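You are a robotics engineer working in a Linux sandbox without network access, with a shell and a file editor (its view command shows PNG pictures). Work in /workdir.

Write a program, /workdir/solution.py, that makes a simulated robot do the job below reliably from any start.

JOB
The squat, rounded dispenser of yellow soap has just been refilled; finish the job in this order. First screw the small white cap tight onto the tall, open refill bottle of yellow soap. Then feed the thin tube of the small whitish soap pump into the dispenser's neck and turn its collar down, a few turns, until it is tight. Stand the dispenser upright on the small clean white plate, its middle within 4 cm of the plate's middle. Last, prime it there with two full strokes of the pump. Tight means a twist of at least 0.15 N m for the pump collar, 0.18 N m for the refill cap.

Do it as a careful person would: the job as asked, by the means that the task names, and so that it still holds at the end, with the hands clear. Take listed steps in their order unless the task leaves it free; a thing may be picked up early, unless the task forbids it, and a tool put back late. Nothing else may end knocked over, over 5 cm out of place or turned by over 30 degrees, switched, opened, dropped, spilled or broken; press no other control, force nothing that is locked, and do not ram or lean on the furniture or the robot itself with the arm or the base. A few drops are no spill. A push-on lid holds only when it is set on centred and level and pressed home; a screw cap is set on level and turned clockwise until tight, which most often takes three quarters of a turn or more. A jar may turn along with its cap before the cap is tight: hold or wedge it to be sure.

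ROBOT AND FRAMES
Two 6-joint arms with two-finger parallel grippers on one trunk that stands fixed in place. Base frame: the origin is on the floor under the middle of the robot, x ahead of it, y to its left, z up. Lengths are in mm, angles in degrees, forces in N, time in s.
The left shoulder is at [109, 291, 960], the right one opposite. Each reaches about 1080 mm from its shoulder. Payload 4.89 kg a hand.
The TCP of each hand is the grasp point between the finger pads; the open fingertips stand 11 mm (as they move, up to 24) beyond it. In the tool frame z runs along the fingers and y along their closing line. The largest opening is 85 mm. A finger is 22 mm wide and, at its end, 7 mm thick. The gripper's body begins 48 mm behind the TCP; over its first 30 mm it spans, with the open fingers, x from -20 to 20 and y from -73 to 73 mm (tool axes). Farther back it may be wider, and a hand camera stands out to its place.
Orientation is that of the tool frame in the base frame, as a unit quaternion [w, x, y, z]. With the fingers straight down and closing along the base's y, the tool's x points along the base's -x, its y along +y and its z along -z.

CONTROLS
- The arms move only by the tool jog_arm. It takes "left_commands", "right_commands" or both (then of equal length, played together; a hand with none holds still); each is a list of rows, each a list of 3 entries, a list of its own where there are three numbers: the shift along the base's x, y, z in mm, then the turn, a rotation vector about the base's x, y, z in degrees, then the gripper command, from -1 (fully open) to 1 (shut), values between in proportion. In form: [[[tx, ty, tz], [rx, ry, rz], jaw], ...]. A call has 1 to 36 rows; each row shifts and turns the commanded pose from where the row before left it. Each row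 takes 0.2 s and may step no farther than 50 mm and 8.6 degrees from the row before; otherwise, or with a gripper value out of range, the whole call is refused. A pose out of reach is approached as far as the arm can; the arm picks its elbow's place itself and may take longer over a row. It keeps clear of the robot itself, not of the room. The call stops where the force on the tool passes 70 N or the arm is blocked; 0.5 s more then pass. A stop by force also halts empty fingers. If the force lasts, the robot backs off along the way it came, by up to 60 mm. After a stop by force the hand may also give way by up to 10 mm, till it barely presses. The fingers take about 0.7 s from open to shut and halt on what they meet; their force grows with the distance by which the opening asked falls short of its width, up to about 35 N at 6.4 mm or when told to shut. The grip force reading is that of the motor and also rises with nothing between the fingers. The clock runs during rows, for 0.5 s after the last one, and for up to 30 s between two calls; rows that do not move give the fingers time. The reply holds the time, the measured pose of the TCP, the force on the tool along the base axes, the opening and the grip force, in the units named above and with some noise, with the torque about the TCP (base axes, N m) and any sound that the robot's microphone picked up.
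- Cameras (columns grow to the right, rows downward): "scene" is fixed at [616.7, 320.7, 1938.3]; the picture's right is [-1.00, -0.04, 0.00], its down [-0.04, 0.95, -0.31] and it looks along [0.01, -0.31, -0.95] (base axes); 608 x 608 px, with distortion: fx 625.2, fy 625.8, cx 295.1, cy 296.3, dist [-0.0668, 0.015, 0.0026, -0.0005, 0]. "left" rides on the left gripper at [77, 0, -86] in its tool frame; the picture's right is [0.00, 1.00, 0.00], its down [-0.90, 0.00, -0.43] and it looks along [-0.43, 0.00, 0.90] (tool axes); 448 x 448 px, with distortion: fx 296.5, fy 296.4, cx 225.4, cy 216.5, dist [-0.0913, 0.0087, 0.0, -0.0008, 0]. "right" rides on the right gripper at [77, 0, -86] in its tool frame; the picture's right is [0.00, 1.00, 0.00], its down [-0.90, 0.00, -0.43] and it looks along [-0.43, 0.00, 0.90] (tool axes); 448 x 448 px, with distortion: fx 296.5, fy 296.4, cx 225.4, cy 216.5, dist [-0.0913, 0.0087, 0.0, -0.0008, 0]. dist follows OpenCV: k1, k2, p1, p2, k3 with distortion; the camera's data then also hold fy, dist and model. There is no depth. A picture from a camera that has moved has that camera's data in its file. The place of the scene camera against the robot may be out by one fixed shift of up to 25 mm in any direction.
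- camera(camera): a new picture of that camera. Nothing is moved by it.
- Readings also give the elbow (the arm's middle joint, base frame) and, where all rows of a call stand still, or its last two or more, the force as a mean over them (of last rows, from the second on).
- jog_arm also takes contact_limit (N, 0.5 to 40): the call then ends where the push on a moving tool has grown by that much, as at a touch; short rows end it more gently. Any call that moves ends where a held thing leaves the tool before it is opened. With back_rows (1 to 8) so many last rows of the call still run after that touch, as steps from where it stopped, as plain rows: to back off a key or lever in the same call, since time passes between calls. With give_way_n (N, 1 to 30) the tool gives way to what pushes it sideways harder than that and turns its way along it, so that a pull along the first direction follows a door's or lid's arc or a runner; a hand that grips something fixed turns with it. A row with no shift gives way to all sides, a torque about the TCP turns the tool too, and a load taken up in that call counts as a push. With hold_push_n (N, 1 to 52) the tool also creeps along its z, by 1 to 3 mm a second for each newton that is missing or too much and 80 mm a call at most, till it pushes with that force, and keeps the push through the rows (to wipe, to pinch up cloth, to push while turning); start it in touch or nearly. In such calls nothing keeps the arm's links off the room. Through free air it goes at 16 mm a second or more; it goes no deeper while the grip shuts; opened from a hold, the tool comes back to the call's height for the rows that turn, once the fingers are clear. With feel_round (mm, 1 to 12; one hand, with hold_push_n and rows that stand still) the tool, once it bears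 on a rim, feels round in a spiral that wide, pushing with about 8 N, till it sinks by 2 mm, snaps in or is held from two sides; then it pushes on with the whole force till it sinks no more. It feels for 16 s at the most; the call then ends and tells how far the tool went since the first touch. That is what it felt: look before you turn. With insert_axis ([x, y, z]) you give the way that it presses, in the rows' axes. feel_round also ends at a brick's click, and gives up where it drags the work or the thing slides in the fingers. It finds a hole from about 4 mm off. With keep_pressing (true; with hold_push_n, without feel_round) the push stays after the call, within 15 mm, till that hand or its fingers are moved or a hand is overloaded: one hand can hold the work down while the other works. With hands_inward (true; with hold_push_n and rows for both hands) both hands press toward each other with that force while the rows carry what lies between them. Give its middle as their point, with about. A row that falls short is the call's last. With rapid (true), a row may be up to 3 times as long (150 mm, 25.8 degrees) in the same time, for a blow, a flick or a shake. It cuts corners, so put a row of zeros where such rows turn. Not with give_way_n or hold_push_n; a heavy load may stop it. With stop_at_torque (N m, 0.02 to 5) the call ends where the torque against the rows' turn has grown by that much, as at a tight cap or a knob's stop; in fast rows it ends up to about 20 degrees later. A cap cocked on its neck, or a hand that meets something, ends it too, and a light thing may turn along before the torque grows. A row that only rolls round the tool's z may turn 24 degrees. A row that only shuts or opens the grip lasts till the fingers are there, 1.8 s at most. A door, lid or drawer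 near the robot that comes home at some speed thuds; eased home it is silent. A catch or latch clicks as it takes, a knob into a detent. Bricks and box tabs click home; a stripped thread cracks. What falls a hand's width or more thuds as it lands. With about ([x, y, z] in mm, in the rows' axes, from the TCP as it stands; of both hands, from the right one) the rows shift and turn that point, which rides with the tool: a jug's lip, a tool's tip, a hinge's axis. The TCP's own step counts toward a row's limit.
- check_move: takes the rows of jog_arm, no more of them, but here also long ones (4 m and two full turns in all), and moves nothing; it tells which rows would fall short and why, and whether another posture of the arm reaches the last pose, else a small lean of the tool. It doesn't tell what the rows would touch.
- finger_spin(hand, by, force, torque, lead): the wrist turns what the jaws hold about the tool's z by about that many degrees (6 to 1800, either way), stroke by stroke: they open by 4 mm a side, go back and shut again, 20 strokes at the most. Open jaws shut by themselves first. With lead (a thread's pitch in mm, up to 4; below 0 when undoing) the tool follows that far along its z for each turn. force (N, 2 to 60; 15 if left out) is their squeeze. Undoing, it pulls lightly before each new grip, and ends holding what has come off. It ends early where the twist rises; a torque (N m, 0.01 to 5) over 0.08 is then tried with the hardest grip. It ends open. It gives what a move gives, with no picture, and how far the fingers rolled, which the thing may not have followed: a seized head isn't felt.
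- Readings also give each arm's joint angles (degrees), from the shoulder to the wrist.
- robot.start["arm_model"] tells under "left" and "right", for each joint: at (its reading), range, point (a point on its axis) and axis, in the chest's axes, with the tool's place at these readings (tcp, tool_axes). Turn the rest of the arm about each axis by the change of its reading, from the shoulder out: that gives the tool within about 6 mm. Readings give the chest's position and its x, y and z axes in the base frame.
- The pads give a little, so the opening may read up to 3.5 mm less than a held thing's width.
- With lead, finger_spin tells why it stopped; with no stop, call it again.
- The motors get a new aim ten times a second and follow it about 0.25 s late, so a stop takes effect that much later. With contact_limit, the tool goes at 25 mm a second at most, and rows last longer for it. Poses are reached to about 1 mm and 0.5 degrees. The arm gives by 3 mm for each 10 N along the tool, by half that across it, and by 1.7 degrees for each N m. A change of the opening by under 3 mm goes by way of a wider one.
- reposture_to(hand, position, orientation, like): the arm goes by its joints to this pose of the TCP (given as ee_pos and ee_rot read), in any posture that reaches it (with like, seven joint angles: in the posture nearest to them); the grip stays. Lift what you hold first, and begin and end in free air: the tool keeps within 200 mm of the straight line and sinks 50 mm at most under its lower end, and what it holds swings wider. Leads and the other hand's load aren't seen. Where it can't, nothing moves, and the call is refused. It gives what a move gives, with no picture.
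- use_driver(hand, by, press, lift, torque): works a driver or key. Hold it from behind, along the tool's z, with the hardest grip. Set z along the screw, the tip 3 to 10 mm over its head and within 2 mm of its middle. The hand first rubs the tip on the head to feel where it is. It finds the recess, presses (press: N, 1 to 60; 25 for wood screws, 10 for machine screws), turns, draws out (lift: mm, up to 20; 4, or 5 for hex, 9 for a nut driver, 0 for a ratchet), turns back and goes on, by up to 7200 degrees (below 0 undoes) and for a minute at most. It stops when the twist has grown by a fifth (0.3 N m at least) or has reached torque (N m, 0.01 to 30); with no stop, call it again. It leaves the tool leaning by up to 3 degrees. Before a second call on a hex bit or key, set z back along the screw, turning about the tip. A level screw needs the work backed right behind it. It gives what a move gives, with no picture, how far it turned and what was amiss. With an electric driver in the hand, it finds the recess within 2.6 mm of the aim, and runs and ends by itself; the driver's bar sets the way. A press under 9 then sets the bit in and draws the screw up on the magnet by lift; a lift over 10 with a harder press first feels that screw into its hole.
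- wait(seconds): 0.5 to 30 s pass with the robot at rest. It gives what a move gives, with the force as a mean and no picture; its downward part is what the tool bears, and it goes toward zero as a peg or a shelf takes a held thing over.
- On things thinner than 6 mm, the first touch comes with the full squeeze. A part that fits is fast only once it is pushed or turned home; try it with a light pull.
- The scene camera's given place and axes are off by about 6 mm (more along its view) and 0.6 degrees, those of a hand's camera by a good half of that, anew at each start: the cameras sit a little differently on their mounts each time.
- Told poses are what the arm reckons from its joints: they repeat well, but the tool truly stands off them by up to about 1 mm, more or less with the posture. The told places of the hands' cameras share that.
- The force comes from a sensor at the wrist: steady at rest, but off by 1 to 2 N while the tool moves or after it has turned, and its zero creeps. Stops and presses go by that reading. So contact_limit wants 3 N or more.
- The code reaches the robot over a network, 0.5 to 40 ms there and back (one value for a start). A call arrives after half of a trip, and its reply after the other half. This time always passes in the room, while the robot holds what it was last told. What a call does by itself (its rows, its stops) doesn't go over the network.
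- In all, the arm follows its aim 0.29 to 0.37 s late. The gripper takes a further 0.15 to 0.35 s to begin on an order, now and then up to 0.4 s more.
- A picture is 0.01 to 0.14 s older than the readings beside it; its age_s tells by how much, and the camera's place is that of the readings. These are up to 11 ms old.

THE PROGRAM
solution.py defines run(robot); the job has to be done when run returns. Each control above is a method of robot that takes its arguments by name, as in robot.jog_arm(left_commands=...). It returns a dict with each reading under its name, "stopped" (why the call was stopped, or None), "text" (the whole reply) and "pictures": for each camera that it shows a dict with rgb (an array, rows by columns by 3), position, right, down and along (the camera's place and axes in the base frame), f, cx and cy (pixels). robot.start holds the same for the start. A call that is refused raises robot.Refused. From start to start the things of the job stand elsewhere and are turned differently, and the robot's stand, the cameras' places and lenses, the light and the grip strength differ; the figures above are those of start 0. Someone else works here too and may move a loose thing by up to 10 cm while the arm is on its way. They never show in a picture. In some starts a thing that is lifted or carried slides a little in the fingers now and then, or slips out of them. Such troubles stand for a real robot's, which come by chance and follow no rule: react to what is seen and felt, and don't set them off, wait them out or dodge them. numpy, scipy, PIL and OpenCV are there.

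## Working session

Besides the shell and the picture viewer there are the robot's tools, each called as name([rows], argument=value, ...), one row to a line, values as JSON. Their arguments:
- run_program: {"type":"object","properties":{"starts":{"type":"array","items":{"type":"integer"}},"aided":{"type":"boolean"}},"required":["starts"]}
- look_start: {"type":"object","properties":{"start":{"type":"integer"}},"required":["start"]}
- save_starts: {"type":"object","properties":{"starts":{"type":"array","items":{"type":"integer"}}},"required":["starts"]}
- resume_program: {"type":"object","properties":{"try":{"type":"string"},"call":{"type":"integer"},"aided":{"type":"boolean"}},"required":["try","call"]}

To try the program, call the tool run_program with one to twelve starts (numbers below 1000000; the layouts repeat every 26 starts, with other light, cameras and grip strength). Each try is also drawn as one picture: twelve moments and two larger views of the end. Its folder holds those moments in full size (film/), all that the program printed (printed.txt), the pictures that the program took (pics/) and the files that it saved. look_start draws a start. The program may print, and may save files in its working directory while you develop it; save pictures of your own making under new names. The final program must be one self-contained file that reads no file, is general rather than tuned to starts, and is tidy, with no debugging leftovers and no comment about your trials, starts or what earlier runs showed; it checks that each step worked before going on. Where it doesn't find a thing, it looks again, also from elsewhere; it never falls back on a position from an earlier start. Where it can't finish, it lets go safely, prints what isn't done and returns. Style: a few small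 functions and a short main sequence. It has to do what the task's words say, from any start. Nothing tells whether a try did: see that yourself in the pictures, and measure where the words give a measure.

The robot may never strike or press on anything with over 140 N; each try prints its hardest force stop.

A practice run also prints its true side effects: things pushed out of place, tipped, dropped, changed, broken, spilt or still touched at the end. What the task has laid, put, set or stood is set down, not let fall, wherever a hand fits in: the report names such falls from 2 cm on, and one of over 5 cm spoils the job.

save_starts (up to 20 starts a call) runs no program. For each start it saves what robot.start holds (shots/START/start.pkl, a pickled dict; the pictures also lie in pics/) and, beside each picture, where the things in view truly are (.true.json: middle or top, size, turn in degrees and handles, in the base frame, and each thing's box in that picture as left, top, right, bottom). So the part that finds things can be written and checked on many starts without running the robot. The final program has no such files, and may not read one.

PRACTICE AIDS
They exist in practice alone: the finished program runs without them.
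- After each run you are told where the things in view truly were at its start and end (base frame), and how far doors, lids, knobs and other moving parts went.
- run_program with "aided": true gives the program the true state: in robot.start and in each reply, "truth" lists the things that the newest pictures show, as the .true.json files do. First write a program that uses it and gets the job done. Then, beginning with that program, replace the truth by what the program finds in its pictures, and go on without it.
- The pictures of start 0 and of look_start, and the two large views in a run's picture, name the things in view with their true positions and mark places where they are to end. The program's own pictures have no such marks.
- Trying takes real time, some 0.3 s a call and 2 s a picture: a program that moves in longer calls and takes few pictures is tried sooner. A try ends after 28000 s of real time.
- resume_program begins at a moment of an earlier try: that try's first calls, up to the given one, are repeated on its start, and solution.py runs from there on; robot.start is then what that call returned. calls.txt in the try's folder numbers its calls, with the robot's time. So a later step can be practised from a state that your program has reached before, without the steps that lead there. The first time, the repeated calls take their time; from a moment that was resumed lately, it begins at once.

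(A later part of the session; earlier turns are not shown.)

```bash
cd /workdir && cat src/b_vision.py
```

```text
# ---------------------------------------------------------------- vision

class View:
    """A picture with its camera's pose; `fix` corrects the told pose, `cover` hides a part of it."""

    def __init__(self, picture, fix=np.eye(4), cover=()):
        self.picture, self.fix, self.cover = picture, fix, cover
        told = shift(picture["position"])
        told[:3, :3] = np.column_stack([picture[axis] for axis in ("right", "down", "along")])
        self.pose = told @ fix
        self.lens = np.array([[picture["f"], 0, picture["cx"]],
                              [0, picture.get("fy", picture["f"]), picture["cy"]], Z])
        self.distortion = np.array(picture.get("dist", np.zeros(5)), float)

    def pixels(self, points):
        local = (points - at(self.pose)) @ self.pose[:3, :3]
        x, y = np.clip(local[..., :2] / np.maximum(local[..., 2:], 1), -1.3, 1.3).T
        k1, k2, p1, p2, k3 = self.distortion
        square = x * x + y * y
        gain = 1 + square * (k1 + square * (k2 + square * k3)) + 2 * (p1 * y + p2 * x)
        bent = np.array([x * gain + p2 * square, y * gain + p1 * square]).T
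        return bent * self.lens.diagonal()[:2] + self.lens[:2, 2]

    def on_level(self, pixels, height):
        pixels = np.array(pixels, float).reshape(-1, 1, 2)
        flat = cv2.undistortPoints(pixels, self.lens, self.distortion) if len(pixels) else pixels
        rays = np.insert(flat[:, 0], 2, 1, axis=1) @ self.pose[:3, :3].T
        return at(self.pose) + rays * (height - self.pose[2, 3]) / np.minimum(rays[:, 2:], -1e-3)

    @cached_property
    def layers(self):
        """How white, yellow and blue each pixel is, and whether the sight there is clear."""
        rgb = cv2.GaussianBlur(np.array(self.picture["rgb"], np.float32), (0, 0), 0.7) + 1
        grey = rgb.mean(axis=2)
        plain = (grey > np.percentile(grey, 30)) & (grey <= np.percentile(grey, 90))
        red, green, blue = np.moveaxis(rgb / np.median(rgb[plain] / grey[plain, None], axis=0), 2, 0)
        clear = np.ones_like(grey)
        for *centre, radius in self.cover:
            if (centre - at(self.pose)) @ self.pose[:3, 2] > radius:
                rim = self.pixels(rods(radius + 3, centre, centre)[0])
                cv2.fillConvexPoly(clear, cv2.convexHull(rim.astype(np.int32)), 0)
        tint, light = (np.minimum(red, green) - blue) / (np.maximum(red, green) + 40), (red + green) / 510
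        return {"white": np.minimum(green, blue) / 255, "blue": np.clip((blue - red) / (blue + 40) * 2.5, 0, 1.5),
                "tint": tint, "yellow": np.clip(tint * 3, 0, 0.8),
                "light": light, "shade": np.log(light + 0.04) / 8, "clear": clear}

    def read(self, layer, pixels):
        pixels = pixels.astype(np.float32)
        return cv2.remap(self.layers[layer], pixels[..., 0], pixels[..., 1], cv2.INTER_LINEAR)


def outline(view, shape, pose):
    """Points of a shape that lie on its outline in the picture, and the outward normals there."""
    hulls, points, normals, owners = [], [], [], []
    for owner, part in enumerate(shape.parts):
        flat = view.pixels(apply(pose, part)).astype(np.float32)
        loop = cv2.convexHull(flat, returnPoints=False)[:, 0]
        hulls.append(flat[loop])
        loop = np.append(loop, loop[0])
        sides = np.diff(flat[loop], axis=0) + 1e-6
        way = np.append(0, np.cumsum(norm(sides, axis=1)))
        stops = np.arange(0, way[-1], max(2, way[-1] / 150))
        side = np.searchsorted(way, stops, "right").clip(1, len(sides)) - 1
        points += list(np.transpose([np.interp(stops, way, column) for column in part[loop].T]))
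        normals += list(sides[side, ::-1] * (1, -1) / norm(sides[side], axis=1, keepdims=True))
        owners += [owner] * len(stops)
    points, normals = np.array(points), np.array(normals)
    outer = [all(cv2.pointPolygonTest(hull, pixel, True) < -1.5 for index, hull in enumerate(hulls) if index != owner)
             for pixel, owner in zip(view.pixels(apply(pose, points)), owners)]
    return points[outer], normals[outer]


def edges(view, shape, pose, reach):
    """For the outline points in clear sight: point, normal, best edge within reach and its strength."""
    points, normals = outline(view, shape, pose)
    if not len(points):
        return points, normals, normals, np.zeros(0)
    pixels = view.pixels(apply(pose, points))
    steps = np.arange(-reach - 1, reach + 1.1, 0.5)
    lines = pixels[:, None] + normals[:, None] * steps[:, None]
    light, colour, clear = view.read("light", lines), view.read(shape.colour, lines), view.read("clear", lines) > 0.99
    drops = sum(np.maximum(values[:, :-4] - values[:, 4:], 0) for values in (light, colour / 3))
    drops *= clear[:, :-4] & clear[:, 4:]
    steps = steps[2:-2]
    best = np.argmax(drops / (light[:, 4:] + 0.4) * (1 - 0.5 * (steps / reach) ** 2), axis=1)
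    weights = drops ** 2 * (abs(steps - steps[best, None]) <= 1.5) + 1e-12
    offsets = weights @ steps / weights.sum(axis=1)
    seen = clear[:, clear.shape[1] // 2]
    found = pixels + normals * offsets[:, None]
    seen &= seen.mean() > 0.45
    return points[seen], normals[seen], found[seen], drops[np.arange(len(best)), best][seen]


def fit(view, shape, pose, freedom):
    """Pull a pose onto the picture's edges. Gives it with the share of its outline that lies on one.

    Each row of `freedom` is a likely shift and turn, in the base axes.
    """
    def moved(amounts):
        change = amounts @ freedom
        return shift(change[:3]) @ turn_about(at(pose), change[3:]) @ pose

    def misses(amounts):
        return ((view.pixels(apply(moved(amounts), points)) - found) * normals).sum(axis=1)

    amounts = np.zeros(len(freedom))
    for reach in (12, 8, 5, 3, 3):
        points, normals, found, strength = edges(view, shape, moved(amounts), reach)
        if len(points) < 12:
            return pose, 0.0
        weights = np.minimum(strength / 0.08, 1)
        amounts = least_squares(lambda trial: np.append(misses(trial) * weights, trial), amounts,
                                loss="cauchy", f_scale=reach / 4, max_nfev=12).x
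    tolerance = 0.8 + 0.02 * min(cv2.minAreaRect(found.astype(np.float32))[1])
    return moved(amounts), np.mean((abs(misses(amounts)) < tolerance) & (strength > 0.04))


def guesses(view, shape):
    """Resting poses whose outline is about that of a patch of the shape's colour, the likeliest first."""
    compass = rings((0, 1))[::2, :2].T
    points = np.vstack(shape.parts)[::3]
    ranked = []
    for level, rest in product((0.24, 0.3, 0.38, 0.48, 0.6, 0.75), shape.rests):
        patches = (view.layers[shape.colour] * view.layers["clear"] > level).astype(np.uint8)
        middle = apply(rest, (points.min(axis=0) + points.max(axis=0)) / 2)
        yaws = [0] if shape.round and abs(rest[2, 2]) > 0.9 else range(0, 360, 10)
        for patch in cv2.findContours(patches, cv2.RETR_LIST, cv2.CHAIN_APPROX_NONE)[0]:
            if len(patch) < 25:
                continue
            extent = (patch[:, 0] @ compass).max(axis=0)
            spot = view.on_level(compass @ extent / 10, COUNTER + middle[2])[0]
            size = np.ptp(points, axis=0).max() * view.lens[0, 0] / norm(spot - at(view.pose))
            if not (440 < spot[0] < 1100 and abs(spot[1]) < 700 and 0.4 < np.ptp(patch, axis=0).max() / size < 1.8):
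                continue
            for yaw in yaws:
                pose = shift(spot) @ turn(yaw * Z) @ shift(-middle) @ rest
                own = (view.pixels(apply(pose, points)) @ compass).max(axis=0)
                miss = abs(extent - own - compass @ (extent - own) @ compass / 10).mean() / size
                if miss < 0.13:
                    ranked.append((miss, shift(spot - view.on_level(compass @ own / 10, spot[2])[0]) @ pose))
    return [pose for _, pose in sorted(ranked, key=lambda entry: entry[0])]


def on_counter(shape, pose):
    """The freedom of a thing that rests on the counter."""
    upright = shape.round and abs(pose[2, 2]) > 0.9
    return np.diag([20.0, 20, 0, 0, 0, 20])[[0, 1] if upright else [0, 1, 5]]


def differ(name, pose, other, tolerance):
    """Whether two poses of a thing put any of its bulk this far apart."""
    some, others = (placed(each, SHAPES[name].spheres)[:, :3] for each in (pose, other))
    return cdist(some, others).min(axis=1).max() > tolerance


def best_fit(view, name, poses):
    shape, tried = SHAPES[name], []
    for pose in poses:
        if len(tried) < 8 and all(differ(name, pose, other, 7) for other in tried):
            tried.append(pose)
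    fits = [fit(view, shape, pose, on_counter(shape, pose)) for pose in tried]
    return max(fits, key=lambda entry: entry[1], default=(None, 0))


def looks_hollow(view, pose):
    """Whether a cap that lies flat is as dark in its middle as the counter around it."""
    middle, around = (np.median(view.read("white", view.pixels(apply(pose, rings((9, radius))[None])))) for radius in (2, 28))
    return middle < 1.6 * around


def find(view, name, known):
    """The pose of a thing that rests on the counter, or None. `known` has the last poses of all things."""
    shape, last = SHAPES[name], [known[name]] if name in known else []
    pose, quality = best_fit(view, name, last)
    if quality < 0.85:
        pose, quality = best_fit(view, name, last + guesses(view, shape))
    if quality < (0.8 if shape.colour == "white" else 0.45):
        return None
    for rival, place in known.items():
        if rival not in (name, "plate") and gap(placed(pose, shape.spheres), placed(place, SHAPES[rival].spheres)) < -10:
            if best_fit(view, rival, [place])[1] > quality - 0.1:
                return None
    if last and name == "dispenser" and pose[:3, 0] @ last[0][:3, 0] < 0:
        return pose @ turn(180 * Z)
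    if name == "cap" and abs(pose[2, 2]) > 0.9 and looks_hollow(view, pose) != (pose[2, 2] < 0):
        return pose @ turn_about(9 * Z, 180 * X)
    return pose


def match(view, layer, pose, inner, outer, reach):
    """The shift across a pose's axis at which its inner points read most above its outer ones, and a score up to 1."""
    steps = np.linspace(-reach, reach, 81)
    offsets = np.array(list(product(steps, steps, [0])))
    high, low = (view.read(layer, view.pixels(apply(pose, points + offsets[:, None]))) for points in (inner, outer))
    scores = np.tanh((high - low) / 0.04).mean(axis=1)
    return offsets[scores.argmax()], scores.max()


def find_mouth(view, vessel, pose):
    """A vessel's pose as told by its open mouth, a disc of deeper yellow; None if that does not show."""
    height, radius = SHAPES[vessel].top - 7, CLOSURES[vessel].mouth
    offset, score = match(view, "tint", pose, rings((height, radius - 0.7)), rings((height, radius + 0.7)), 10)
    return pose @ shift(offset) if score > 0.65 else None


def find_held_pump(view, pose):
    """The pose of a held pump, by the white ring on its collar and the end of its tube; None if they do not show."""
    ring, ring_score = match(view, "shade", pose, rings((24, 7.5), (24, 5.2)), rings((24, 8.9), (24, 3.8)), 10)
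    pose = pose @ shift(ring)
    tube, beyond = np.linspace((1.3, 2.6, -95), TUBE_END, 4), TUBE_END + np.linspace((-2, 0, -11), (2, 0, -11), 4)
    end, end_score = match(view, "shade", pose, np.vstack([tube, tube, [TUBE_END] * 4]),
                           np.vstack([tube + 4 * X, tube - 4 * X, beyond]), 16)
    tilt = np.degrees(np.cross(end, Z) / (24 - TUBE_END[2]))
    return pose @ turn_about(24 * Z, tilt) if ring_score > 0.3 and end_score > 0.9 else None


def find_held_cap(view, pose):
    pose, quality = fit(view, SHAPES["cap"], pose, 3 * np.eye(6)[:3])
    return pose if quality > 0.7 else None


def soap_level(view, pose):
    """How high the soap seems to stand at the near end of a dispenser that is thought to be at this pose."""
    end, heights = 44 * np.sign((at(view.pose) - at(pose)) @ pose[:3, 0]), np.arange(25, 85, 0.5)
    pixels = view.pixels(apply(pose, np.array([[(end, y, z) for y in range(-6, 7)] for z in heights])))
    paleness = np.median(np.log((view.read("white", pixels) + 0.01) ** 2 / view.read("light", pixels)), axis=1)
    return heights[np.argmax(paleness[4:] - paleness[:-4]) + 2]


def grid(xs, ys, height=COUNTER):
    return np.insert(np.dstack(np.meshgrid(xs, ys)).astype(float), 2, height, axis=2)


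def find_edge(view):
    """The x of the dark counter's front edge."""
    xs = np.arange(380, 680, 4)
    shade = view.read("shade", view.pixels(grid(xs, np.arange(-360, 440, 4))))
    return xs[np.argmax(np.median(shade[:, :-3] - shade[:, 3:], axis=0)) + 2]


def find_clutter(view, known, edge):
    """Spheres over the back of the counter, wherever it is out of sight or shows something pale and unknown."""
    points = grid(edge + np.arange(60, 600, 4), np.arange(-600, 700, 4), COUNTER + 50)
    pixels, depth = view.pixels(points), points[..., 0] - edge
    shade, unknown = view.read("shade", pixels), View(view.picture, view.fix, known).read("clear", pixels)
    pale = cv2.blur((shade > np.median(shade[60:260, :50]) + 0.09) * unknown, (7, 7)) > 0.3
    taken = (pale & (depth > 250)) | ((view.read("clear", pixels) < 1) & (depth > 330))
    spots = points[::7, ::7][taken[::7, ::7]]
    return np.vstack([np.insert(spots + z * Z, 3, 30, axis=1) for z in (-20, 30)])


def grain_map(view, ground):
    """The counter's fine grain at a grid of points, and where nothing else is near."""
    pixels = view.pixels(ground)
    shade = 8 * view.read("shade", pixels)
    grain = cv2.GaussianBlur(shade, (0, 0), 1) - cv2.GaussianBlur(shade, (0, 0), 5)
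    bare = (view.read("clear", pixels) > 0.99) & (abs(grain) < 0.3)
    return grain, cv2.erode(bare.astype(np.uint8), np.ones((37, 37)))


def grain_matches(one, two, centre):
    """The pixels at which two views show the same spots of the counter."""
    steps, slack, pairs = np.arange(-320.0, 320), 52, []
    ground = grid(centre[0] + steps, centre[1] + steps)
    (grain, bare), (other_grain, other_bare) = grain_map(one, ground), grain_map(two, ground)
    for row, column in product(range(70, 571, 25), repeat=2):
        if bare[row, column] and other_bare[row, column]:
            scores = cv2.matchTemplate(cv2.getRectSubPix(other_grain, (33 + 2 * slack,) * 2, (column, row)),
                                       cv2.getRectSubPix(grain, (33, 33), (column, row)), cv2.TM_CCOEFF_NORMED)
            _, top, _, (u, v) = cv2.minMaxLoc(scores)
            if top > 0.65 and 0 < u < 2 * slack and 0 < v < 2 * slack:
                before, after = scores[[v, v - 1], [u - 1, u]], scores[[v, v + 1], [u + 1, u]]
                offset = np.array([u, v]) - slack + (before - after) / (before + after - 2 * top - 1e-9) / 2
                pairs.append([ground[row, column], ground[row, column] + np.append(offset, 0)])
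    pairs = np.reshape(pairs, (-1, 2, 3))
    return one.pixels(pairs[:, 0]), two.pixels(pairs[:, 1])


def solve_fix(misses, likely_shift, likely_turn):
    """The correction of a camera's told pose that leaves the least misses, in pixels."""
    def fix(amounts):
        return shift(likely_shift * amounts[:3]) @ turn(likely_turn * amounts[3:])

    def all_misses(amounts):
        return np.append(misses(fix(amounts)), amounts / 2)

    rough = least_squares(all_misses, np.zeros(6), loss="soft_l1").x
    exact = fix(least_squares(all_misses, rough, loss="cauchy", f_scale=0.7).x)
    if (norm(misses(exact), axis=1) < 1).sum() < 40:
        raise Trouble("the cameras' views of the counter do not agree")
    return exact


def mount_fix(views, centre):
    """The correction of a hand camera's told pose that makes its views of the counter agree."""
    def misses(fix):
        return np.vstack([View(two.picture, fix).pixels(View(one.picture, fix).on_level(first, COUNTER)) - second
                          for one, two, first, second in matches])

    matches = [(one, two, *grain_matches(one, two, centre)) for one, two in combinations(views, 2)]
    return solve_fix(misses, 4, 0.3)
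```

```bash
cd /workdir && cat src/c_arm.py src/d_plan.py
```

```text
# ---------------------------------------------------------------- the arms

SHOULDER = np.array([60.0, 420.0, 960.0])  # of the left arm; the right one is its mirror image
JOINT_RANGE = np.array([[-110, -85, 16, -55, 28, -166], [110, 100, 155, 260, 138, 166]])
CAMERA = np.array([77.0, 0.0, -86.0])  # in the tool frame
OPEN = 85.0
ASKED_STOPS = ("force on the tool changed", "torque grew", "it sank")


@lru_cache
def hand_spheres(opening):
    """The fingers and the rest of the hand, in the tool frame."""
    tip, half = np.interp(opening, (0, 30, 48, 66, OPEN), (24, 23, 21, 17, 11)), opening / 2
    finger = np.vstack([beads((x, half + 4, tip - 5), (x, half + 5, tip - 29), 7, 3) for x in (-5, 5)]
                       + [beads((0, half + 11, tip - 38), (0, half + 20, tip - 54), 15, 2), [0, 52, -76, 20]])
    body = [[0, 12, -72, 26], [0, -12, -72, 26], [83, 0, -96, 20], [52, 0, -114, 20], [-42, 0, -92, 20]]
    return np.vstack([finger, finger * (1, -1, 1, 1)]), np.vstack([body, beads(-118 * Z, -250 * Z, 42, 5)])


def gape(name):
    """How wide the fingers open to take a thing."""
    return min(SHAPES[name].widths[0] + 24, OPEN)


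def line(start, end, pace=45):
    """Poses along the straight way from one pose to another, a row apart."""
    way, swing = at(end) - at(start), turn_between(start, end)
    count = int(max(norm(way) / pace, norm(swing) / 8)) + 1
    return [shift(way * part) @ turn_about(at(start), swing * part) @ start for part in np.arange(1, count + 1) / count]


def path(poses, pace=45):
    return [pose for start, end in zip(poses, poses[1:]) for pose in line(start, end, pace)]


def thinned(poses):
    """Every third pose, ending on the last."""
    return poses[::-3][::-1]


class Arm:
    """One arm. `load` names what it holds, `hold` is that thing's pose in the tool frame."""

    def __init__(self, robot, readings, side):
        self.robot, self.readings, self.side = robot, readings, side
        self.mirror = np.array([1, 1 if side == "left" else -1, 1])
        self.rest = aim((370, 450, 1200) * self.mirror, 0)
        self.opening, self.load, self.hold, self.camera_fix = OPEN, None, None, np.eye(4)

    def read(self, name):
        return np.array(self.readings[f"{self.side}_{name}"], float)

    @property
    def pose(self):
        swing = Rotation.from_quat(np.roll(self.read("ee_rot"), -1)).as_rotvec(degrees=True)
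        return shift(self.read("ee_pos")) @ turn(swing)

    def posture(self, pose):
        """The joint angles that give a tool pose, and the spheres of the arm's links then."""
        across, _, along = pose[:3, :3].T * self.mirror
        wrist = at(pose) * self.mirror - 242 * along - SHOULDER
        pan = np.arctan2(wrist[1], wrist[0]) + np.arcsin(134 / max(norm(wrist[:2]), 134))
        out, aside, _ = turn(np.degrees(pan) * Z)[:3, :3].T
        dip = np.arctan2(-along @ out, -along[2])
        link = np.cos(dip) * out - np.sin(dip) * Z
        knee = wrist - 100 * link
        bend = np.arccos(np.clip(((knee @ out) ** 2 + knee[2] ** 2 - 425 ** 2 - 392 ** 2) / (2 * 425 * 392), -1, 1))
        lift = np.arctan2(knee @ out, knee[2]) - np.arctan2(392 * np.sin(bend), 425 + 392 * np.cos(bend))
        roll = np.arctan2(np.cross(link, across) @ along, -link @ across)
        elbow = 425 * (np.sin(lift) * out + np.cos(lift) * Z)
        links = np.vstack([beads(elbow, knee + 127 * aside, 50, 8), beads(knee + 150 * aside, knee, 48, 4),
                           beads(knee - 20 * link, wrist, 48, 3), beads(-138 * aside, elbow - 138 * aside, 68, 5)])
        links[:, :3] = (links[:, :3] + SHOULDER) * self.mirror
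        return np.degrees([pan, lift, bend, lift + bend - dip, np.arccos(-along @ aside), roll]), links

    def spheres(self, pose, opening=None):
        hand = hand_spheres(self.opening if opening is None else opening)
        return np.vstack([placed(pose, np.vstack(hand)), self.posture(pose)[1]])

    def zone(self, pose, opening=None):
        """The spheres that the other arm has to keep out of."""
        return np.vstack([self.spheres(pose, opening), self.posture(pose)[1] + (0, 0, 0, 18)])

    def easy_heading(self, point):
        """The heading of the downward tool at which the wrist is in the middle of its roll."""
        return self.posture(aim(point, 0))[0][0] * self.mirror[1]

    def check_grip(self):
        name, width = self.load, round(float(self.read("width")))
        if name and width < self.opening - 8:
            self.opening, self.load = max(width, 0), name if width > 0 else None
            raise Trouble(f"the {name} has slipped")

    def jog(self, steps, squeeze=False, **options):
        """Play steps of shift and turn. Tells whether a stop that was asked for ended them."""
        jaw = 1.0 if squeeze or self.load else 1 - 2 * self.opening / OPEN
        rows = [[step[:3], step[3:], jaw] for step in np.array(steps, float).tolist()]
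        for first in range(0, len(rows), 36):
            self.readings.update(self.robot.jog_arm(**{f"{self.side}_commands": rows[first:first + 36]}, **options))
            self.check_grip()
            stopped = self.readings["stopped"]
            if stopped and not any(words in stopped for words in ASKED_STOPS):
                raise Trouble(f"the {self.side} arm: {stopped}")
            if "out of reach" in self.readings["text"]:
                raise Trouble(f"the {self.side} arm fell short")
            if stopped:
                return True
        return False

    def move(self, *waypoints, pace=45, **options):
        poses = [self.pose] + path([self.pose, *waypoints], pace)
        steps = [[*(at(end) - at(start)), *turn_between(start, end)] for start, end in zip(poses, poses[1:])]
        return self.jog(steps + [np.zeros(6)] * 2, **options)

    def lower(self, depth, limit=4):
        """Go down gently until something is touched. Tells whether it was."""
        return self.move(shift(-depth * Z) @ self.pose, pace=2, contact_limit=limit)

    def roll(self, angle, pace=22, **options):
        count = int(abs(angle) / pace) + 1
        return self.jog([[0, 0, 0, 0, 0, angle / count]] * count, **options)

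    def open(self, opening=OPEN):
        self.opening, self.load = opening, None
        self.jog([np.zeros(6)])

    def note_hold(self, pose):
        """Note where the held thing is. Along their closing line, the fingers centre it."""
        self.hold = inv(self.pose) @ pose
        self.hold[1, 3] = 0

    def close(self, name, pose):
        """Grip the thing that is at this pose."""
        self.jog([np.zeros(6)], squeeze=True)
        self.opening, self.load = round(float(self.read("width"))), name
        self.note_hold(pose)
        if min(abs(self.opening - width) for width in SHAPES[name].widths) > 4:
            raise Trouble(f"the fingers did not close on the {name}")

    def release(self, back=80):
        self.open(gape(self.load))
        self.move(self.pose @ shift(-back * Z), pace=15)


# ---------------------------------------------------------------- room to move

AMPLE = 25.0              # more room than this is no better
BACK = shift(-80 * Z)     # from a grip to where the hand looks before it goes in
LOW, HIGH = 8.0, 32.0     # how high a vessel is lifted: over bare counter, over the plate's rim
NOTHING = np.zeros((0, 4))


class Cell:
    """The robot and what it knows: `things` has the poses of those that stand or lie on the counter."""

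    def __init__(self, robot):
        readings = dict(robot.start)
        self.robot, self.arms = robot, [Arm(robot, readings, side) for side in HANDS]
        self.things, self.mounted = {}, {}  # mounted: the pose of its cap or pump on a vessel
        self.edge, self.clutter, self.scene_fix = 450.0, NOTHING, np.eye(4)
        self.margin, self.turned, self.strokes, self.homes = 0, 0, 0, {}

    def other(self, arm):
        return self.arms[1 - self.arms.index(arm)]

    def nearest(self, point):
        return self.arms[int(point[1] < 0)]

    def view(self, arm=None):
        camera, fix = (arm.side, arm.camera_fix) if arm else ("scene", self.scene_fix)
        cover = np.vstack([each.spheres(each.pose) for each in self.arms])
        return View(self.robot.camera(camera=camera)["pictures"][camera], fix, cover)

    def bulk(self, name, pose):
        spheres = SHAPES[name].spheres
        if name in self.mounted:
            spheres = np.vstack([spheres, placed(self.mounted[name], SHAPES[CLOSURES[name].part].spheres)])
        return placed(pose, spheres)

    def obstacles(self, *but):
        return np.vstack([self.clutter] + [self.bulk(name, pose) for name, pose in self.things.items() if name not in but])

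    def room(self, arm, poses, obstacles, opening=None, load=NOTHING):
        """The least gap around an arm on its way through tool poses; minus infinity where it cannot go."""
        angles = np.array([arm.posture(pose)[0] for pose in [arm.pose, *poses]])
        spare = np.minimum(angles - JOINT_RANGE[0], JOINT_RANGE[1] - angles)
        if spare[1:].min() < min(self.margin, spare[0].min()) or (abs(np.diff(angles[1:], axis=0)) > 90).any():
            return -np.inf
        spheres = np.vstack([part for pose in poses for part in (arm.spheres(pose, opening), placed(pose, load))])
        x, _, z, radius = spheres[(spheres[:, 0] > 250) & (spheres[:, 3] >= 20)].T
        cabinet = np.maximum(self.edge + 350 - x, 1390 - z)
        return min(gap(spheres, obstacles) - self.margin, (np.minimum(z - COUNTER + 5, cabinet) - radius).min())


def choose(options, room, purpose, least=8.0):
    """Of (cost, option) pairs, the option that has the most room left after its cost."""
    best, top = None, -np.inf
    for cost, option in sorted(options, key=lambda entry: entry[0]):
        if AMPLE - cost <= top:
            break
        space = min(room(option), AMPLE)
        if space >= least and space - cost > top:
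            best, top = option, space - cost
    if best is None:
        raise Trouble(f"there is no room to {purpose}")
    return best


def possible(planner, *arguments):
    """A planner's plan, or None if it finds no room."""
    with suppress(Trouble):
        return planner(*arguments)
    return None


def travel(cell, arm, goal):
    """Bring the tool to a pose by a short way that is clear of the things and the other arm."""
    other, start = cell.other(arm), arm.pose
    if not other.load and goal is not arm.rest and gap(arm.spheres(goal), other.spheres(other.pose)) < 100:
        travel(cell, other, other.rest)
    obstacles = np.vstack([cell.obstacles(arm.load), other.zone(other.pose)])
    load = cell.bulk(arm.load, arm.hold) if arm.load else NOTHING
    routes, roll = [[start, goal]], (arm.posture(start)[0][5] + arm.posture(goal)[0][5]) / 2 * arm.mirror[1]
    for height in COUNTER + np.array([160, 240, 320, 390]):
        up, over = (shift(max(height - pose[2, 3], 0) * Z) @ pose for pose in (start, goal))
        routes += [[start, up, goal], [start, over, goal], [start, up, over, goal]]
        for point in np.linspace((at(up) + at(over)) / 2, at(arm.rest), 4)[:3]:
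            routes.append([start, up, aim(point, arm.easy_heading(point) + roll), over, goal])
    route = choose([(len(path(route)) / 2, route) for route in routes],
                   lambda route: cell.room(arm, path(route)[:-1] or [goal], obstacles, load=load),
                   f"move the {arm.side} arm", least=min(cell.room(arm, [start], obstacles) - 2, 0))
    arm.move(*route[1:])


def grips(name, pose, leans):
    """Tool poses that grip a thing, each with its cost, which grows along `leans`."""
    for cost, lean in enumerate(leans):
        if name == "cap":
            beyond = (10.5 - 11 * np.sin(np.radians(abs(lean)))) / np.cos(np.radians(lean))
            poses = [aim(at(pose) + 14 * Z, heading, lean, 23 - beyond) for heading in range(0, 360, 15)]
        elif name == "pump":
            poses = [aim(apply(pose, 14 * Z), bearing(-pose[:3, 2]), lean, 15) @ turn(roll * Z) for roll in (0, 180)]
        elif name == "bottle":
            poses = [aim(at(pose) + 92 * Z, heading, lean, 5) for heading in range(0, 360, 10)]
        elif lean == "neck":
            poses = [aim(at(pose) + 137 * Z, heading) for heading in range(0, 360, 30)]
        else:
            poses = [pose @ aim((80 - lean / 8) * Z, heading, lean, 12) for heading in (0, 180)]
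        yield from ((3 * cost, grip) for grip in poses)


def approach(grip):
    """Tool poses on the way into a grip."""
    return [shift(120 * Z) @ grip @ BACK, grip @ BACK, grip]


def strain(arm, pose):
    """A small cost for a wrist far from its middle or a stretched arm."""
    _, _, bend, _, sway, roll = arm.posture(pose)[0]
    return (roll / 80) ** 2 + ((sway - 90) / 40) ** 2 + max(40 - bend, 0) / 5


@dataclass
class Plan:
    """Tool poses for closing a vessel: one arm holds it, the other picks its part up and sets it on."""
    holder: Arm
    worker: Arm
    hold: np.ndarray
    pick: np.ndarray = None
    put: np.ndarray = None


def plan_closing(cell, vessel, holder, worker):
    closure, pose = CLOSURES[vessel], cell.things[vessel]
    part, neck = closure.part, at(pose) + (SHAPES[vessel].top - closure.depth) * Z
    around = cell.obstacles(vessel, part)
    turning = [aim(neck + 25 * Z, worker.easy_heading(neck) + roll) for roll in range(-120, 121, 30)]
    choose([(0, turning + [shift((SHAPES[part].top + 15) * Z) @ turning[-1]])], lambda poses: cell.room(worker, poses, around, gape(part)), f"turn the {part}")
    swept = np.vstack([cell.obstacles(vessel)] + [worker.posture(turning[0])[1] + (0, 0, 0, 18)])
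    hold = choose([(cost + strain(holder, grip), grip) for cost, grip in grips(vessel, pose, (65, 58))],
                  lambda grip: cell.room(holder, approach(grip), swept, gape(vessel)), f"hold the {vessel}")
    if vessel in cell.mounted:
        return Plan(holder, worker, hold)
    held = holder.zone(hold, SHAPES[vessel].widths[0])
    beside, around = np.vstack([cell.obstacles(part), held]), np.vstack([around, held])
    pick = choose([(cost + strain(worker, grip), grip) for cost, grip in grips(part, cell.things[part], closure.leans)],
                  lambda grip: cell.room(worker, approach(grip), beside, gape(part)), f"pick the {part} up")
    puts = [shift(neck) @ turn(yaw * Z) @ inv(cell.things[part]) @ pick for yaw in range(0, 360, 5)]
    put = choose([(strain(worker, each), each) for each in puts],
                 lambda each: cell.room(worker, path([each @ shift(-45 * Z), each, shift(closure.hover) @ each]), around,
                                        gape(part)), f"set the {part} on")
    return Plan(holder, worker, hold, pick, put)


def plan_either_way(cell, vessel):
    """A plan for closing a vessel where it stands, rather by the arm that is nearer to its part."""
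    near = cell.nearest(at(cell.things.get(CLOSURES[vessel].part, cell.things[vessel])))
    far = cell.other(near)
    return possible(plan_closing, cell, vessel, far, near) or plan_closing(cell, vessel, near, far)


def plan_carry(cell, name, targets, lift):
    """The arm and its tool poses, from grip to release, that bring a vessel to one of the target poses."""
    pose, obstacles, up = cell.things[name], cell.obstacles(name), shift(lift * Z)
    leans = (65, 58) if name == "bottle" or name in cell.mounted else (0, 25, 45, 60, "neck")
    starts = [(cost + strain(arm, grip), arm, grip) for arm in cell.arms for cost, grip in grips(name, pose, leans)
              if cell.room(arm, approach(grip), obstacles, gape(name)) > 8]
    options = []
    for (cost, arm, grip), target, detour in product(starts, targets, (0, 110, -110)):
        end = target @ inv(pose) @ grip
        middle = shift((at(end) - at(grip)) / 2 + detour * turn(bearing(at(end) - at(grip)) * Z)[:3, 1])
        middle = middle @ turn_about(at(grip), turn_between(grip, end) / 2) @ grip
        if detour == 0 or middle[0, 3] > cell.edge + 70:
            cost += strain(arm, end) + norm(turn_between(grip, end)) / 40 + abs(detour) / 30
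            options.append((cost, (arm, [grip, up @ grip, up @ middle, up @ end, end])))

    def room(option):
        arm, way = option
        swept = np.vstack([cell.bulk(name, each @ inv(way[0]) @ pose) for each in path(way[1:])])
        return min(cell.room(arm, [way[0], *path(way), *approach(way[-1])[::-1]], obstacles, gape(name)),
                   gap(swept, cell.obstacles(name, "plate") if lift == HIGH else obstacles))

    return choose(options, room, f"carry the {name}")


def ways_home(name, pose, home):
    """Costs and tool poses at grip and release that bring a cap or pump back to where it first lay."""
    yaw = 0 if SHAPES[name].round else bearing(home[:3, 2]) - bearing(pose[:3, 2])
    for (cost, pick), skew in product(grips(name, pose, (0, 20, -20, 40)), (0, 25, -25)):
        yield cost + abs(skew) / 5, pick, shift(at(home - pose)) @ turn_about(at(pose), (yaw + skew) * Z) @ pick


def quarter_turns(pose, home):
    """Costs and tool poses at grip and release that tip the cap from its top on its side, or from there upright.

    Where it is left on its side, the grip for the next turn is given too.
    """
    def tool(point, toward, lean):
        return aim(point, toward, lean, 19 if lean else 12) @ turn(roll * Z)

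    headings, facing = range(0, 360, 30), bearing(-pose[:3, 2])
    for y, heading, roll in product((0, -120, 120), headings, (0, 180)):
        spot = at(home) + (0, y, 16)
        if pose[2, 2] < -0.9:
            for first in headings:
                yield 0, tool(apply(pose, 4 * Z), first, 45), tool(spot, heading, -45), tool(spot, heading, 45)
        else:
            yield 0, tool(apply(pose, 14 * Z), facing, 45), tool(spot - 2 * Z, heading, -45)
            yield 50, tool(apply(pose, 9 * Z), facing, 0), tool(spot, heading, 0), tool(spot, heading, 45)


def plan_transfer(cell, name, ways):
    """The arm and its tool poses at grip and release for one of these ways to move a cap or pump."""
    def room(option):
        return min(cell.room(option[0], approach(grip), cell.obstacles(name), gape(name)) for grip in option[1:])

    return choose([(cost + sum(strain(arm, pose) for pose in poses), (arm, *poses))
                   for (cost, *poses), arm in product(ways, cell.arms)], room, f"get at the {name}", least=-4)[:3]
```

```bash
cd /workdir && cat src/e_steps.py
```

```text
# ---------------------------------------------------------------- looking

def locate(cell, view, names):
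    """Bring the places of these things up to date. Gives the names of those that the view shows."""
    seen = set()
    for name in names:
        if (pose := find(view, name, cell.things)) is not None:
            seen.add(name)
            cell.things[name] = pose
    return seen


def look_down(cell, arm, point, height):
    """A view from about straight above a point, the fingers this high over it."""
    other, arm.opening = cell.other(arm), OPEN
    obstacles = np.vstack([cell.obstacles(), other.zone(other.pose if other.load else other.rest)])
    poses = [(lean / 5, aim(point, heading, lean, height) @ shift(-(70 + lean) * X))
             for lean, heading in product((0, 20, 40), range(0, 360, 20))]
    travel(cell, arm, choose([(cost + strain(arm, pose) + len(line(arm.pose, pose)) / 4, pose) for cost, pose in poses],
                             lambda pose: cell.room(arm, [pose], obstacles), "look from above"))
    return cell.view(arm)


def look_at_mouth(cell, arm, vessel):
    """Tell whether a vessel's mouth shows open, and if so take its place from that."""
    pose = cell.things[vessel]
    seen = find_mouth(look_down(cell, arm, apply(pose, SHAPES[vessel].top * Z), 60), vessel, pose)
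    cell.things[vessel] = pose if seen is None else seen
    return seen is not None


def search(cell, *names):
    """Look at all loose things with the scene camera, and with the hand cameras for those of these that it misses."""
    clear_hands(cell)
    used = [CLOSURES[vessel].part for vessel in cell.mounted]
    missing = set(names) - locate(cell, cell.view(), [name for name in SHAPES if name not in used])
    spots = [at(cell.things[name]) for name in missing if name in cell.things]
    spots += [np.array([cell.edge + x, y, COUNTER]) for x, y in product((90, 260), (-130, -380, 130, 380))]
    for spot in spots:
        if missing:
            with suppress(Trouble):
                missing -= locate(cell, look_down(cell, cell.nearest(spot), spot, 260), missing)
    clear_hands(cell)
    if missing:
        raise Trouble(f"cannot find the {' and the '.join(missing)}")


def confirm(cell, view, name, tolerance):
    """Make sure that a thing is still about where it was. Gives its pose as it is seen now."""
    pose, quality = best_fit(view, name, [cell.things[name]])
    if quality < 0.4 or differ(name, pose, cell.things[name], tolerance):
        raise Trouble(f"the {name} is no longer where it was")
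    return pose


def watch(cell):
    """Make sure that nothing in the scene camera's sight has been moved."""
    view = cell.view()
    for name, pose in cell.things.items():
        pixels = view.pixels(apply(pose, outline(view, SHAPES[name], pose)[0]))
        if all(arm.load != name for arm in cell.arms) and view.read("clear", pixels[None]).mean() > 0.7:
            confirm(cell, view, name, 15)


def inspect_load(cell, arm, near):
    """Hold a cap or pump over bare counter, near a tool pose, and see whether it has slid in the fingers."""
    other, load = cell.other(arm), placed(arm.hold, SHAPES[arm.load].spheres)
    obstacles = np.vstack([cell.obstacles(), other.zone(other.pose)])

    def cost(pose):
        eye, tip = np.append(apply(pose, CAMERA), 0), min(placed(pose, load), key=lambda sphere: sphere[2])
        behind = np.array([eye + (tip - eye) * (COUNTER + z - eye[2]) / min(tip[2] - eye[2], -1) for z in (0, 40, 80, 120)])
        below = beads((*tip[:2], COUNTER), tip[:3], tip[3], 6)
        backdrop = max(-gap(behind, cell.obstacles()), abs(behind[0, 0] - cell.edge - 130) - 110)
        ground = max(-gap(below, obstacles), cell.edge + 70 - tip[0])
        return np.clip([backdrop, ground], -15, 40).sum() + norm(at(pose) - at(near)) / 4

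    poses = [shift((x, y, 0)) @ near for x, y in product(range(-80, 81, 40), repeat=2)]
    for pose in [pose for pose in sorted(poses, key=cost) if cell.room(arm, [pose], obstacles, load=load) > 4][:6:2] or [near]:
        travel(cell, arm, pose)
        finder = find_held_cap if arm.load == "cap" else find_held_pump
        seen = finder(View(cell.view(arm).picture, arm.camera_fix), arm.pose @ arm.hold)
        if seen is not None:
            arm.note_hold(seen)
            return


# ---------------------------------------------------------------- handling

def take(cell, arm, name, grip):
    """Go near a thing, looking on the way whether it is still there, and grip it."""
    above, before, _ = approach(grip)
    arm.opening = gape(name)
    travel(cell, arm, above)
    watch(cell)
    arm.move(before, pace=30)
    seen = confirm(cell, cell.view(arm), name, 12)
    if name not in CLOSURES:
        cell.things[name], grip = seen, seen @ inv(cell.things[name]) @ grip
    arm.move(grip @ shift(-70 * Z), grip, pace=12)
    arm.close(name, cell.things[name])
    cell.things[name] = arm.pose @ arm.hold


def pick_up(cell, arm, name, grip):
    take(cell, arm, name, grip)
    del cell.things[name]
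    arm.move(arm.pose @ BACK, pace=20)


def lay_down(cell, arm, grip):
    """Lay the held part on the counter: at this tool pose or, if there is no way there, right below the hand."""
    try:
        travel(cell, arm, shift(50 * Z) @ grip)
    finally:
        if arm.load:
            arm.lower((arm.pose - grip)[2, 3])


def cross_rim(cell, arm, steps):
    """Follow a way up to the plate's rim and over it, if it leads there. Gives the rest of the way.

    If the dispenser hangs too low for that, or the plate has been moved, the hand ends short of the plate.
    """
    foot, plate = rings((0, 32, 19)), at(cell.things["plate"])
    over = [norm(apply(step @ arm.hold, foot) - plate, axis=1).min() < 114 for step in steps]
    if over[0] or not over[-1]:
        return steps
    rim = over.index(True)
    try:
        for leg in (steps[:rim], steps[rim:rim + 5]):
            arm.move(*thinned(leg))
            watch(cell)
            if soap_level(cell.view(arm), arm.pose @ arm.hold) < 65:
                raise Trouble("the dispenser has slid down in the fingers")
    except Trouble:
        arm.move(steps[rim - 1], pace=10)
        raise
    return steps[rim + 4:]


def carry(cell, name, arm, way):
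    """Bring a vessel along a planned way, low over the counter, and set it down gently."""
    lift = (way[1] - way[0])[2, 3]
    take(cell, arm, name, way[0])
    try:
        arm.move(shift(lift * Z) @ arm.pose, pace=5)
        arm.move(*thinned(cross_rim(cell, arm, path(way[1:4], 6))))
    finally:
        arm.lower(lift + 14, 5)
        cell.things[name] = set_down(arm.pose @ arm.hold, cell.things[name])
    search(cell, name)


def make_room(cell, planner, vessel, *arguments):
    """A planner's plan for a vessel, which is first moved a little if there is no room where it stands."""
    plan, pose = possible(planner, cell, vessel, *arguments), cell.things[vessel]
    if plan:
        return plan
    yaws = [0] if SHAPES[vessel].round else range(-90, 90, 30)
    moves = sorted(product(range(-200, 201, 40), range(-280, 281, 40), yaws), key=lambda move: norm(np.multiply(move, (1, 1, 0.5))))
    for x, y, yaw in moves[1:]:
        trial, target = copy(cell), shift((x, y, 0)) @ pose @ turn(yaw * Z)
        trial.things, trial.margin = {**cell.things, vessel: target}, 6
        if target[0, 3] > cell.edge + 70 and gap(cell.bulk(vessel, target), cell.obstacles(vessel)) > AMPLE \
                and possible(planner, trial, vessel, *arguments) and (move := possible(plan_carry, cell, vessel, [target], LOW)):
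            cell.homes.setdefault(vessel, pose)
            carry(cell, vessel, *move)
            break
    return planner(cell, vessel, *arguments)


def seat_part(cell, arm, vessel):
    """Lower the held cap or pump over the vessel's neck. Tells whether it went down to where the thread begins."""
    def height():
        return (arm.pose @ arm.hold - seat)[2, 3]

    closure = CLOSURES[vessel]
    seat = shift(at(cell.things[vessel]) + (SHAPES[vessel].top - closure.depth) * Z)
    seat = seat @ turn(bearing((arm.pose @ arm.hold)[:3, 0]) * Z)
    hover, near, home = (seat @ shift(offset) @ inv(arm.hold) for offset in (closure.hover, 28 * Z, -6 * Z))
    cell.mounted[vessel], cell.turned = inv(cell.things[vessel]) @ seat, 0
    arm.move(hover, pace=20)
    touched = arm.move(near, home, pace=4.5, contact_limit=4)
    first = height()
    for radius in (0, 3, 6, 9) if touched and first < closure.depth + 25 else ():
        if radius:
            arm.jog([np.zeros(6)] * 3, hold_push_n=5, feel_round=radius, insert_axis=[0, 0, -1])
        if height() < closure.depth - (1.5 if first - height() > 4.5 else 6):
            return True
    arm.move(shift((hover - arm.pose)[2, 3] * Z) @ arm.pose, pace=10)
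    del cell.mounted[vessel]
    return False


def set_on(cell, plan, vessel):
    """Pick up the vessel's cap or pump and set it on the neck; if that fails, lay it back."""
    arm, closure = plan.worker, CLOSURES[vessel]
    hover = shift(closure.hover[2] * Z) @ plan.put
    pick_up(cell, arm, closure.part, plan.pick)
    try:
        for _ in range(3):
            inspect_load(cell, arm, hover)
            if seat_part(cell, arm, vessel):
                break
        else:
            raise Trouble(f"the {closure.part} does not go over the neck")
    except Trouble:
        if arm.load:
            if cell.mounted.pop(vessel, None) is not None:
                arm.move(shift(((hover - arm.pose)[2, 3] + 20) * Z) @ arm.pose, pace=10)
            lay_down(cell, arm, plan.pick)
        raise
    arm.release(45)


def snug(arm):
    """Turn the held part on in small steps until the twist at rest shows that it is tight."""
    name = arm.load
    arm.open(arm.opening + 6)
    slack, twists = arm.read("moment")[2], []
    arm.close(name, arm.pose)
    while len(twists) < 18 and max(twists, default=0) < 0.38:
        arm.jog([[0, 0, 0, 0, 0, -2]] + [np.zeros(6)] * 2)
        twists.append(arm.read("moment")[2] - slack)
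    return twists[-1] >= 0.38 or min(twists[-5:]) > 0.21


def screw(cell, arm, vessel):
    """Turn the part that sits on a held vessel clockwise, stroke by stroke, until it is tight."""
    part, seat = CLOSURES[vessel].part, cell.things[vessel] @ cell.mounted[vessel]
    clear, easy = SHAPES[part].top + 6, arm.easy_heading(at(seat))
    heading = easy + 90 if SHAPES[part].round else easy + 150 - (easy + 150 - bearing(seat[:3, 0])) % 180
    arm.opening = gape(part)
    travel(cell, arm, aim(at(seat), heading, 0, 28 + clear))
    for _ in range(7):
        arm.move(aim(at(seat), heading, 0, 28 - min(cell.turned / 360, 2) * PITCH), pace=15)
        arm.close(part, arm.pose)
        wrist = arm.read("joint angles")[-1]
        tight = arm.roll(easy - 90 - heading, 12, hold_push_n=4, stop_at_torque=0.3) and snug(arm)
        stroke = abs(arm.read("joint angles")[-1] - wrist)
        if tight and cell.turned + stroke < 250:
            arm.roll(stroke + 10, 12)
            raise Trouble(f"the {part} binds before it has gone down its thread")
        cell.turned, heading = cell.turned + stroke, heading - stroke
        cell.mounted[vessel] = cell.mounted[vessel] @ turn(-stroke * Z)
        arm.release(clear)
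        if tight:
            return
        if heading < easy - 20:
            arm.roll(180)
            heading += 180
    raise Trouble(f"the {part} turns without getting tight")


def transfer(cell, name, arm, pick, put):
    pick_up(cell, arm, name, pick)
    lay_down(cell, arm, put)
    cell.things[name] = put @ arm.hold
    search(cell, name)


def right_cap(cell):
    """Turn the cap over, if a close look confirms that its open end is not down."""
    for _ in range(5):
        pose = cell.things["cap"]
        if pose[2, 2] < 0.9:
            locate(cell, look_down(cell, cell.nearest(at(pose)), at(pose), 200), ["cap"])
            clear_hands(cell)
        if cell.things["cap"][2, 2] > 0.9:
            return
        transfer(cell, "cap", *plan_transfer(cell, "cap", quarter_turns(cell.things["cap"], cell.homes["cap"])))
    raise Trouble("the cap does not stay upright")


def ready_part(cell, vessel):
    """Find a vessel's cap or pump. If it has fallen over or into an awkward spot, put it as it first lay."""
    name = CLOSURES[vessel].part
    search(cell, name)
    if name == "cap":
        right_cap(cell)
    pose, home = cell.things[name], cell.homes[name]
    if differ(name, pose, home, 20) and not possible(plan_either_way, cell, vessel):
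        if plan := possible(plan_transfer, cell, name, ways_home(name, pose, home)):
            transfer(cell, name, *plan)


def close_vessel(cell, vessel):
    search(cell, vessel)
    if vessel in cell.mounted and look_at_mouth(cell, cell.nearest(at(cell.things[vessel])), vessel):
        del cell.mounted[vessel]
    if vessel not in cell.mounted:
        ready_part(cell, vessel)
    plan = make_room(cell, plan_either_way, vessel)
    take(cell, plan.holder, vessel, plan.hold)
    if vessel not in cell.mounted:
        look_at_mouth(cell, plan.worker, vessel)
        set_on(cell, plan, vessel)
    screw(cell, plan.worker, vessel)


def stroke_pump(arm, top):
    """Press the pump's head from this tool pose down to its stop and let it come up again."""
    arm.move(shift(5 * Z) @ top, pace=5)
    idle = arm.read("ft_force")[2]
    arm.move(shift(-18 * Z) @ top, pace=4)
    depth = 18
    while arm.read("ft_force")[2] - idle < 18 and depth < 28:
        arm.jog([[0, 0, -2, 0, 0, 0]] + [np.zeros(6)] * 2)
        depth += 2
    full = (top - arm.pose)[2, 3] > 10 and arm.read("ft_force")[2] - idle > 15
    arm.jog([[0, 0, (depth + 6) / 6, 0, 0, 0]] * 6 + [np.zeros(6)] * 3)
    if not full:
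        raise Trouble("the pump did not make a full stroke")


def clear_hands(cell):
    """Let go of whatever is held, and take both arms back."""
    for arm in sorted(cell.arms, key=lambda each: each.load in CLOSURES):
        if arm.load:
            arm.release()
        if norm(at(arm.pose) - at(arm.rest)) > 5:
            travel(cell, arm, arm.rest)


# ---------------------------------------------------------------- the job

def calibrate(cell):
    """Correct the hand cameras by the counter's grain, then the scene camera by what they see of it."""
    scene, points, pixels = cell.view(), [], []
    for arm in cell.arms:
        centre, views = np.array([680, 200, COUNTER + 270]) * arm.mirror, []
        for side, roll in ((55, 70), (-55, 70), (-55, -70), (55, -70)) * arm.mirror[1:2]:
            travel(cell, arm, aim(centre + side * Y, arm.easy_heading(centre) + roll))
            views.append(cell.view(arm))
        travel(cell, arm, arm.rest)
        arm.camera_fix = mount_fix(views, centre)
        for view in (View(view.picture, arm.camera_fix, view.cover) for view in views):
            near, far = grain_matches(view, scene, centre)
            points.append(view.on_level(near, COUNTER))
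            pixels.append(far)
    cell.scene_fix = solve_fix(lambda fix: View(scene.picture, fix).pixels(np.vstack(points)) - np.vstack(pixels), 8, 0.25)


def map_counter(cell):
    """Find the counter's front edge, the things of the job and whatever else stands behind them."""
    view = cell.view()
    cell.edge = find_edge(view)
    search(cell, "bottle", "dispenser", "cap", "pump", "plate")
    cell.homes = {"cap": set_down(cell.things["cap"], shift(COUNTER * Z)), "pump": cell.things["pump"]}
    known = np.vstack([cell.obstacles() + (0, 0, 0, 18), [*at(cell.things["plate"]), 100]])
    cell.clutter = find_clutter(view, known, cell.edge)


def cap_bottle(cell):
    close_vessel(cell, "bottle")


def return_bottle(cell):
    if "bottle" in cell.homes:
        search(cell, "bottle")
        carry(cell, "bottle", *plan_carry(cell, "bottle", [cell.homes["bottle"]], LOW))


def fit_pump(cell):
    close_vessel(cell, "dispenser")


def stand_on_plate(cell):
    def off_middle():
        return norm(at(cell.things["dispenser"] - cell.things["plate"])[:2]) > 20

    search(cell, "dispenser", "plate")
    if off_middle():
        targets = [cell.things["plate"] @ shift(6 * Z) @ turn(yaw * Z) for yaw in range(0, 360, 20)]
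        carry(cell, "dispenser", *make_room(cell, plan_carry, "dispenser", targets, HIGH))
    if off_middle():
        raise Trouble("the dispenser is not in the middle of the plate")
    cell.things["dispenser"][2, 3] = COUNTER + 6


def prime(cell):
    stand_on_plate(cell)
    head = at(cell.things["dispenser"]) + 161 * Z
    options = [(abs(lean - 45) / 5 + strain(arm, pose) + len(line(arm.pose, pose)) / 4, (arm, pose, heading))
               for arm, heading, lean in product(cell.arms, range(-80, 81, 10), (35, 45, 55))
               for pose in [aim(head + 20 * Z, heading, lean) @ shift((-11, 0, -24))]]

    def approach(pose, heading):
        return [shift(-90 * turn(heading * Z)[:3, 0]) @ pose, pose, shift(-40 * Z) @ pose]

    arm, over, heading = choose(options, lambda option: cell.room(option[0], approach(*option[1:]), cell.obstacles("dispenser")),
                                "press the pump")
    arm.opening = OPEN
    travel(cell, arm, approach(over, heading)[0])
    confirm(cell, cell.view(arm), "dispenser", 12)
    arm.opening = 0
    arm.move(over, pace=15)
    if not arm.lower(28, 3):
        raise Trouble("the pump's head was not felt")
    top = arm.pose
    while cell.strokes < 2:
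        stroke_pump(arm, top)
        cell.strokes += 1
    arm.move(shift(20 * Z) @ arm.pose @ BACK)


STEPS = ((calibrate, "align the cameras"), (map_counter, "find the things"),
         (cap_bottle, "screw the cap onto the refill bottle"), (return_bottle, "leave the refill bottle in its place"),
         (fit_pump, "screw the pump into the dispenser"), (stand_on_plate, "stand the dispenser on the plate"),
         (prime, "prime the pump with two strokes"), (stand_on_plate, "leave the dispenser on the plate"))


def attempt(cell, step, tries=5):
    """Do a step, beginning with free hands, and anew after trouble. Tells whether it worked."""
    for _ in range(tries):
        try:
            clear_hands(cell)
            step(cell)
            return True
        except (Trouble, cell.robot.Refused) as trouble:
            print(f"{step.__name__}: {trouble}")
    return False


def run(robot):
    cell = Cell(robot)
    for index, (step, _) in enumerate(STEPS):
        if not attempt(cell, step):
            attempt(cell, clear_hands)
            print("Not done: " + "; ".join(words for _, words in STEPS[index:]))
            return
```

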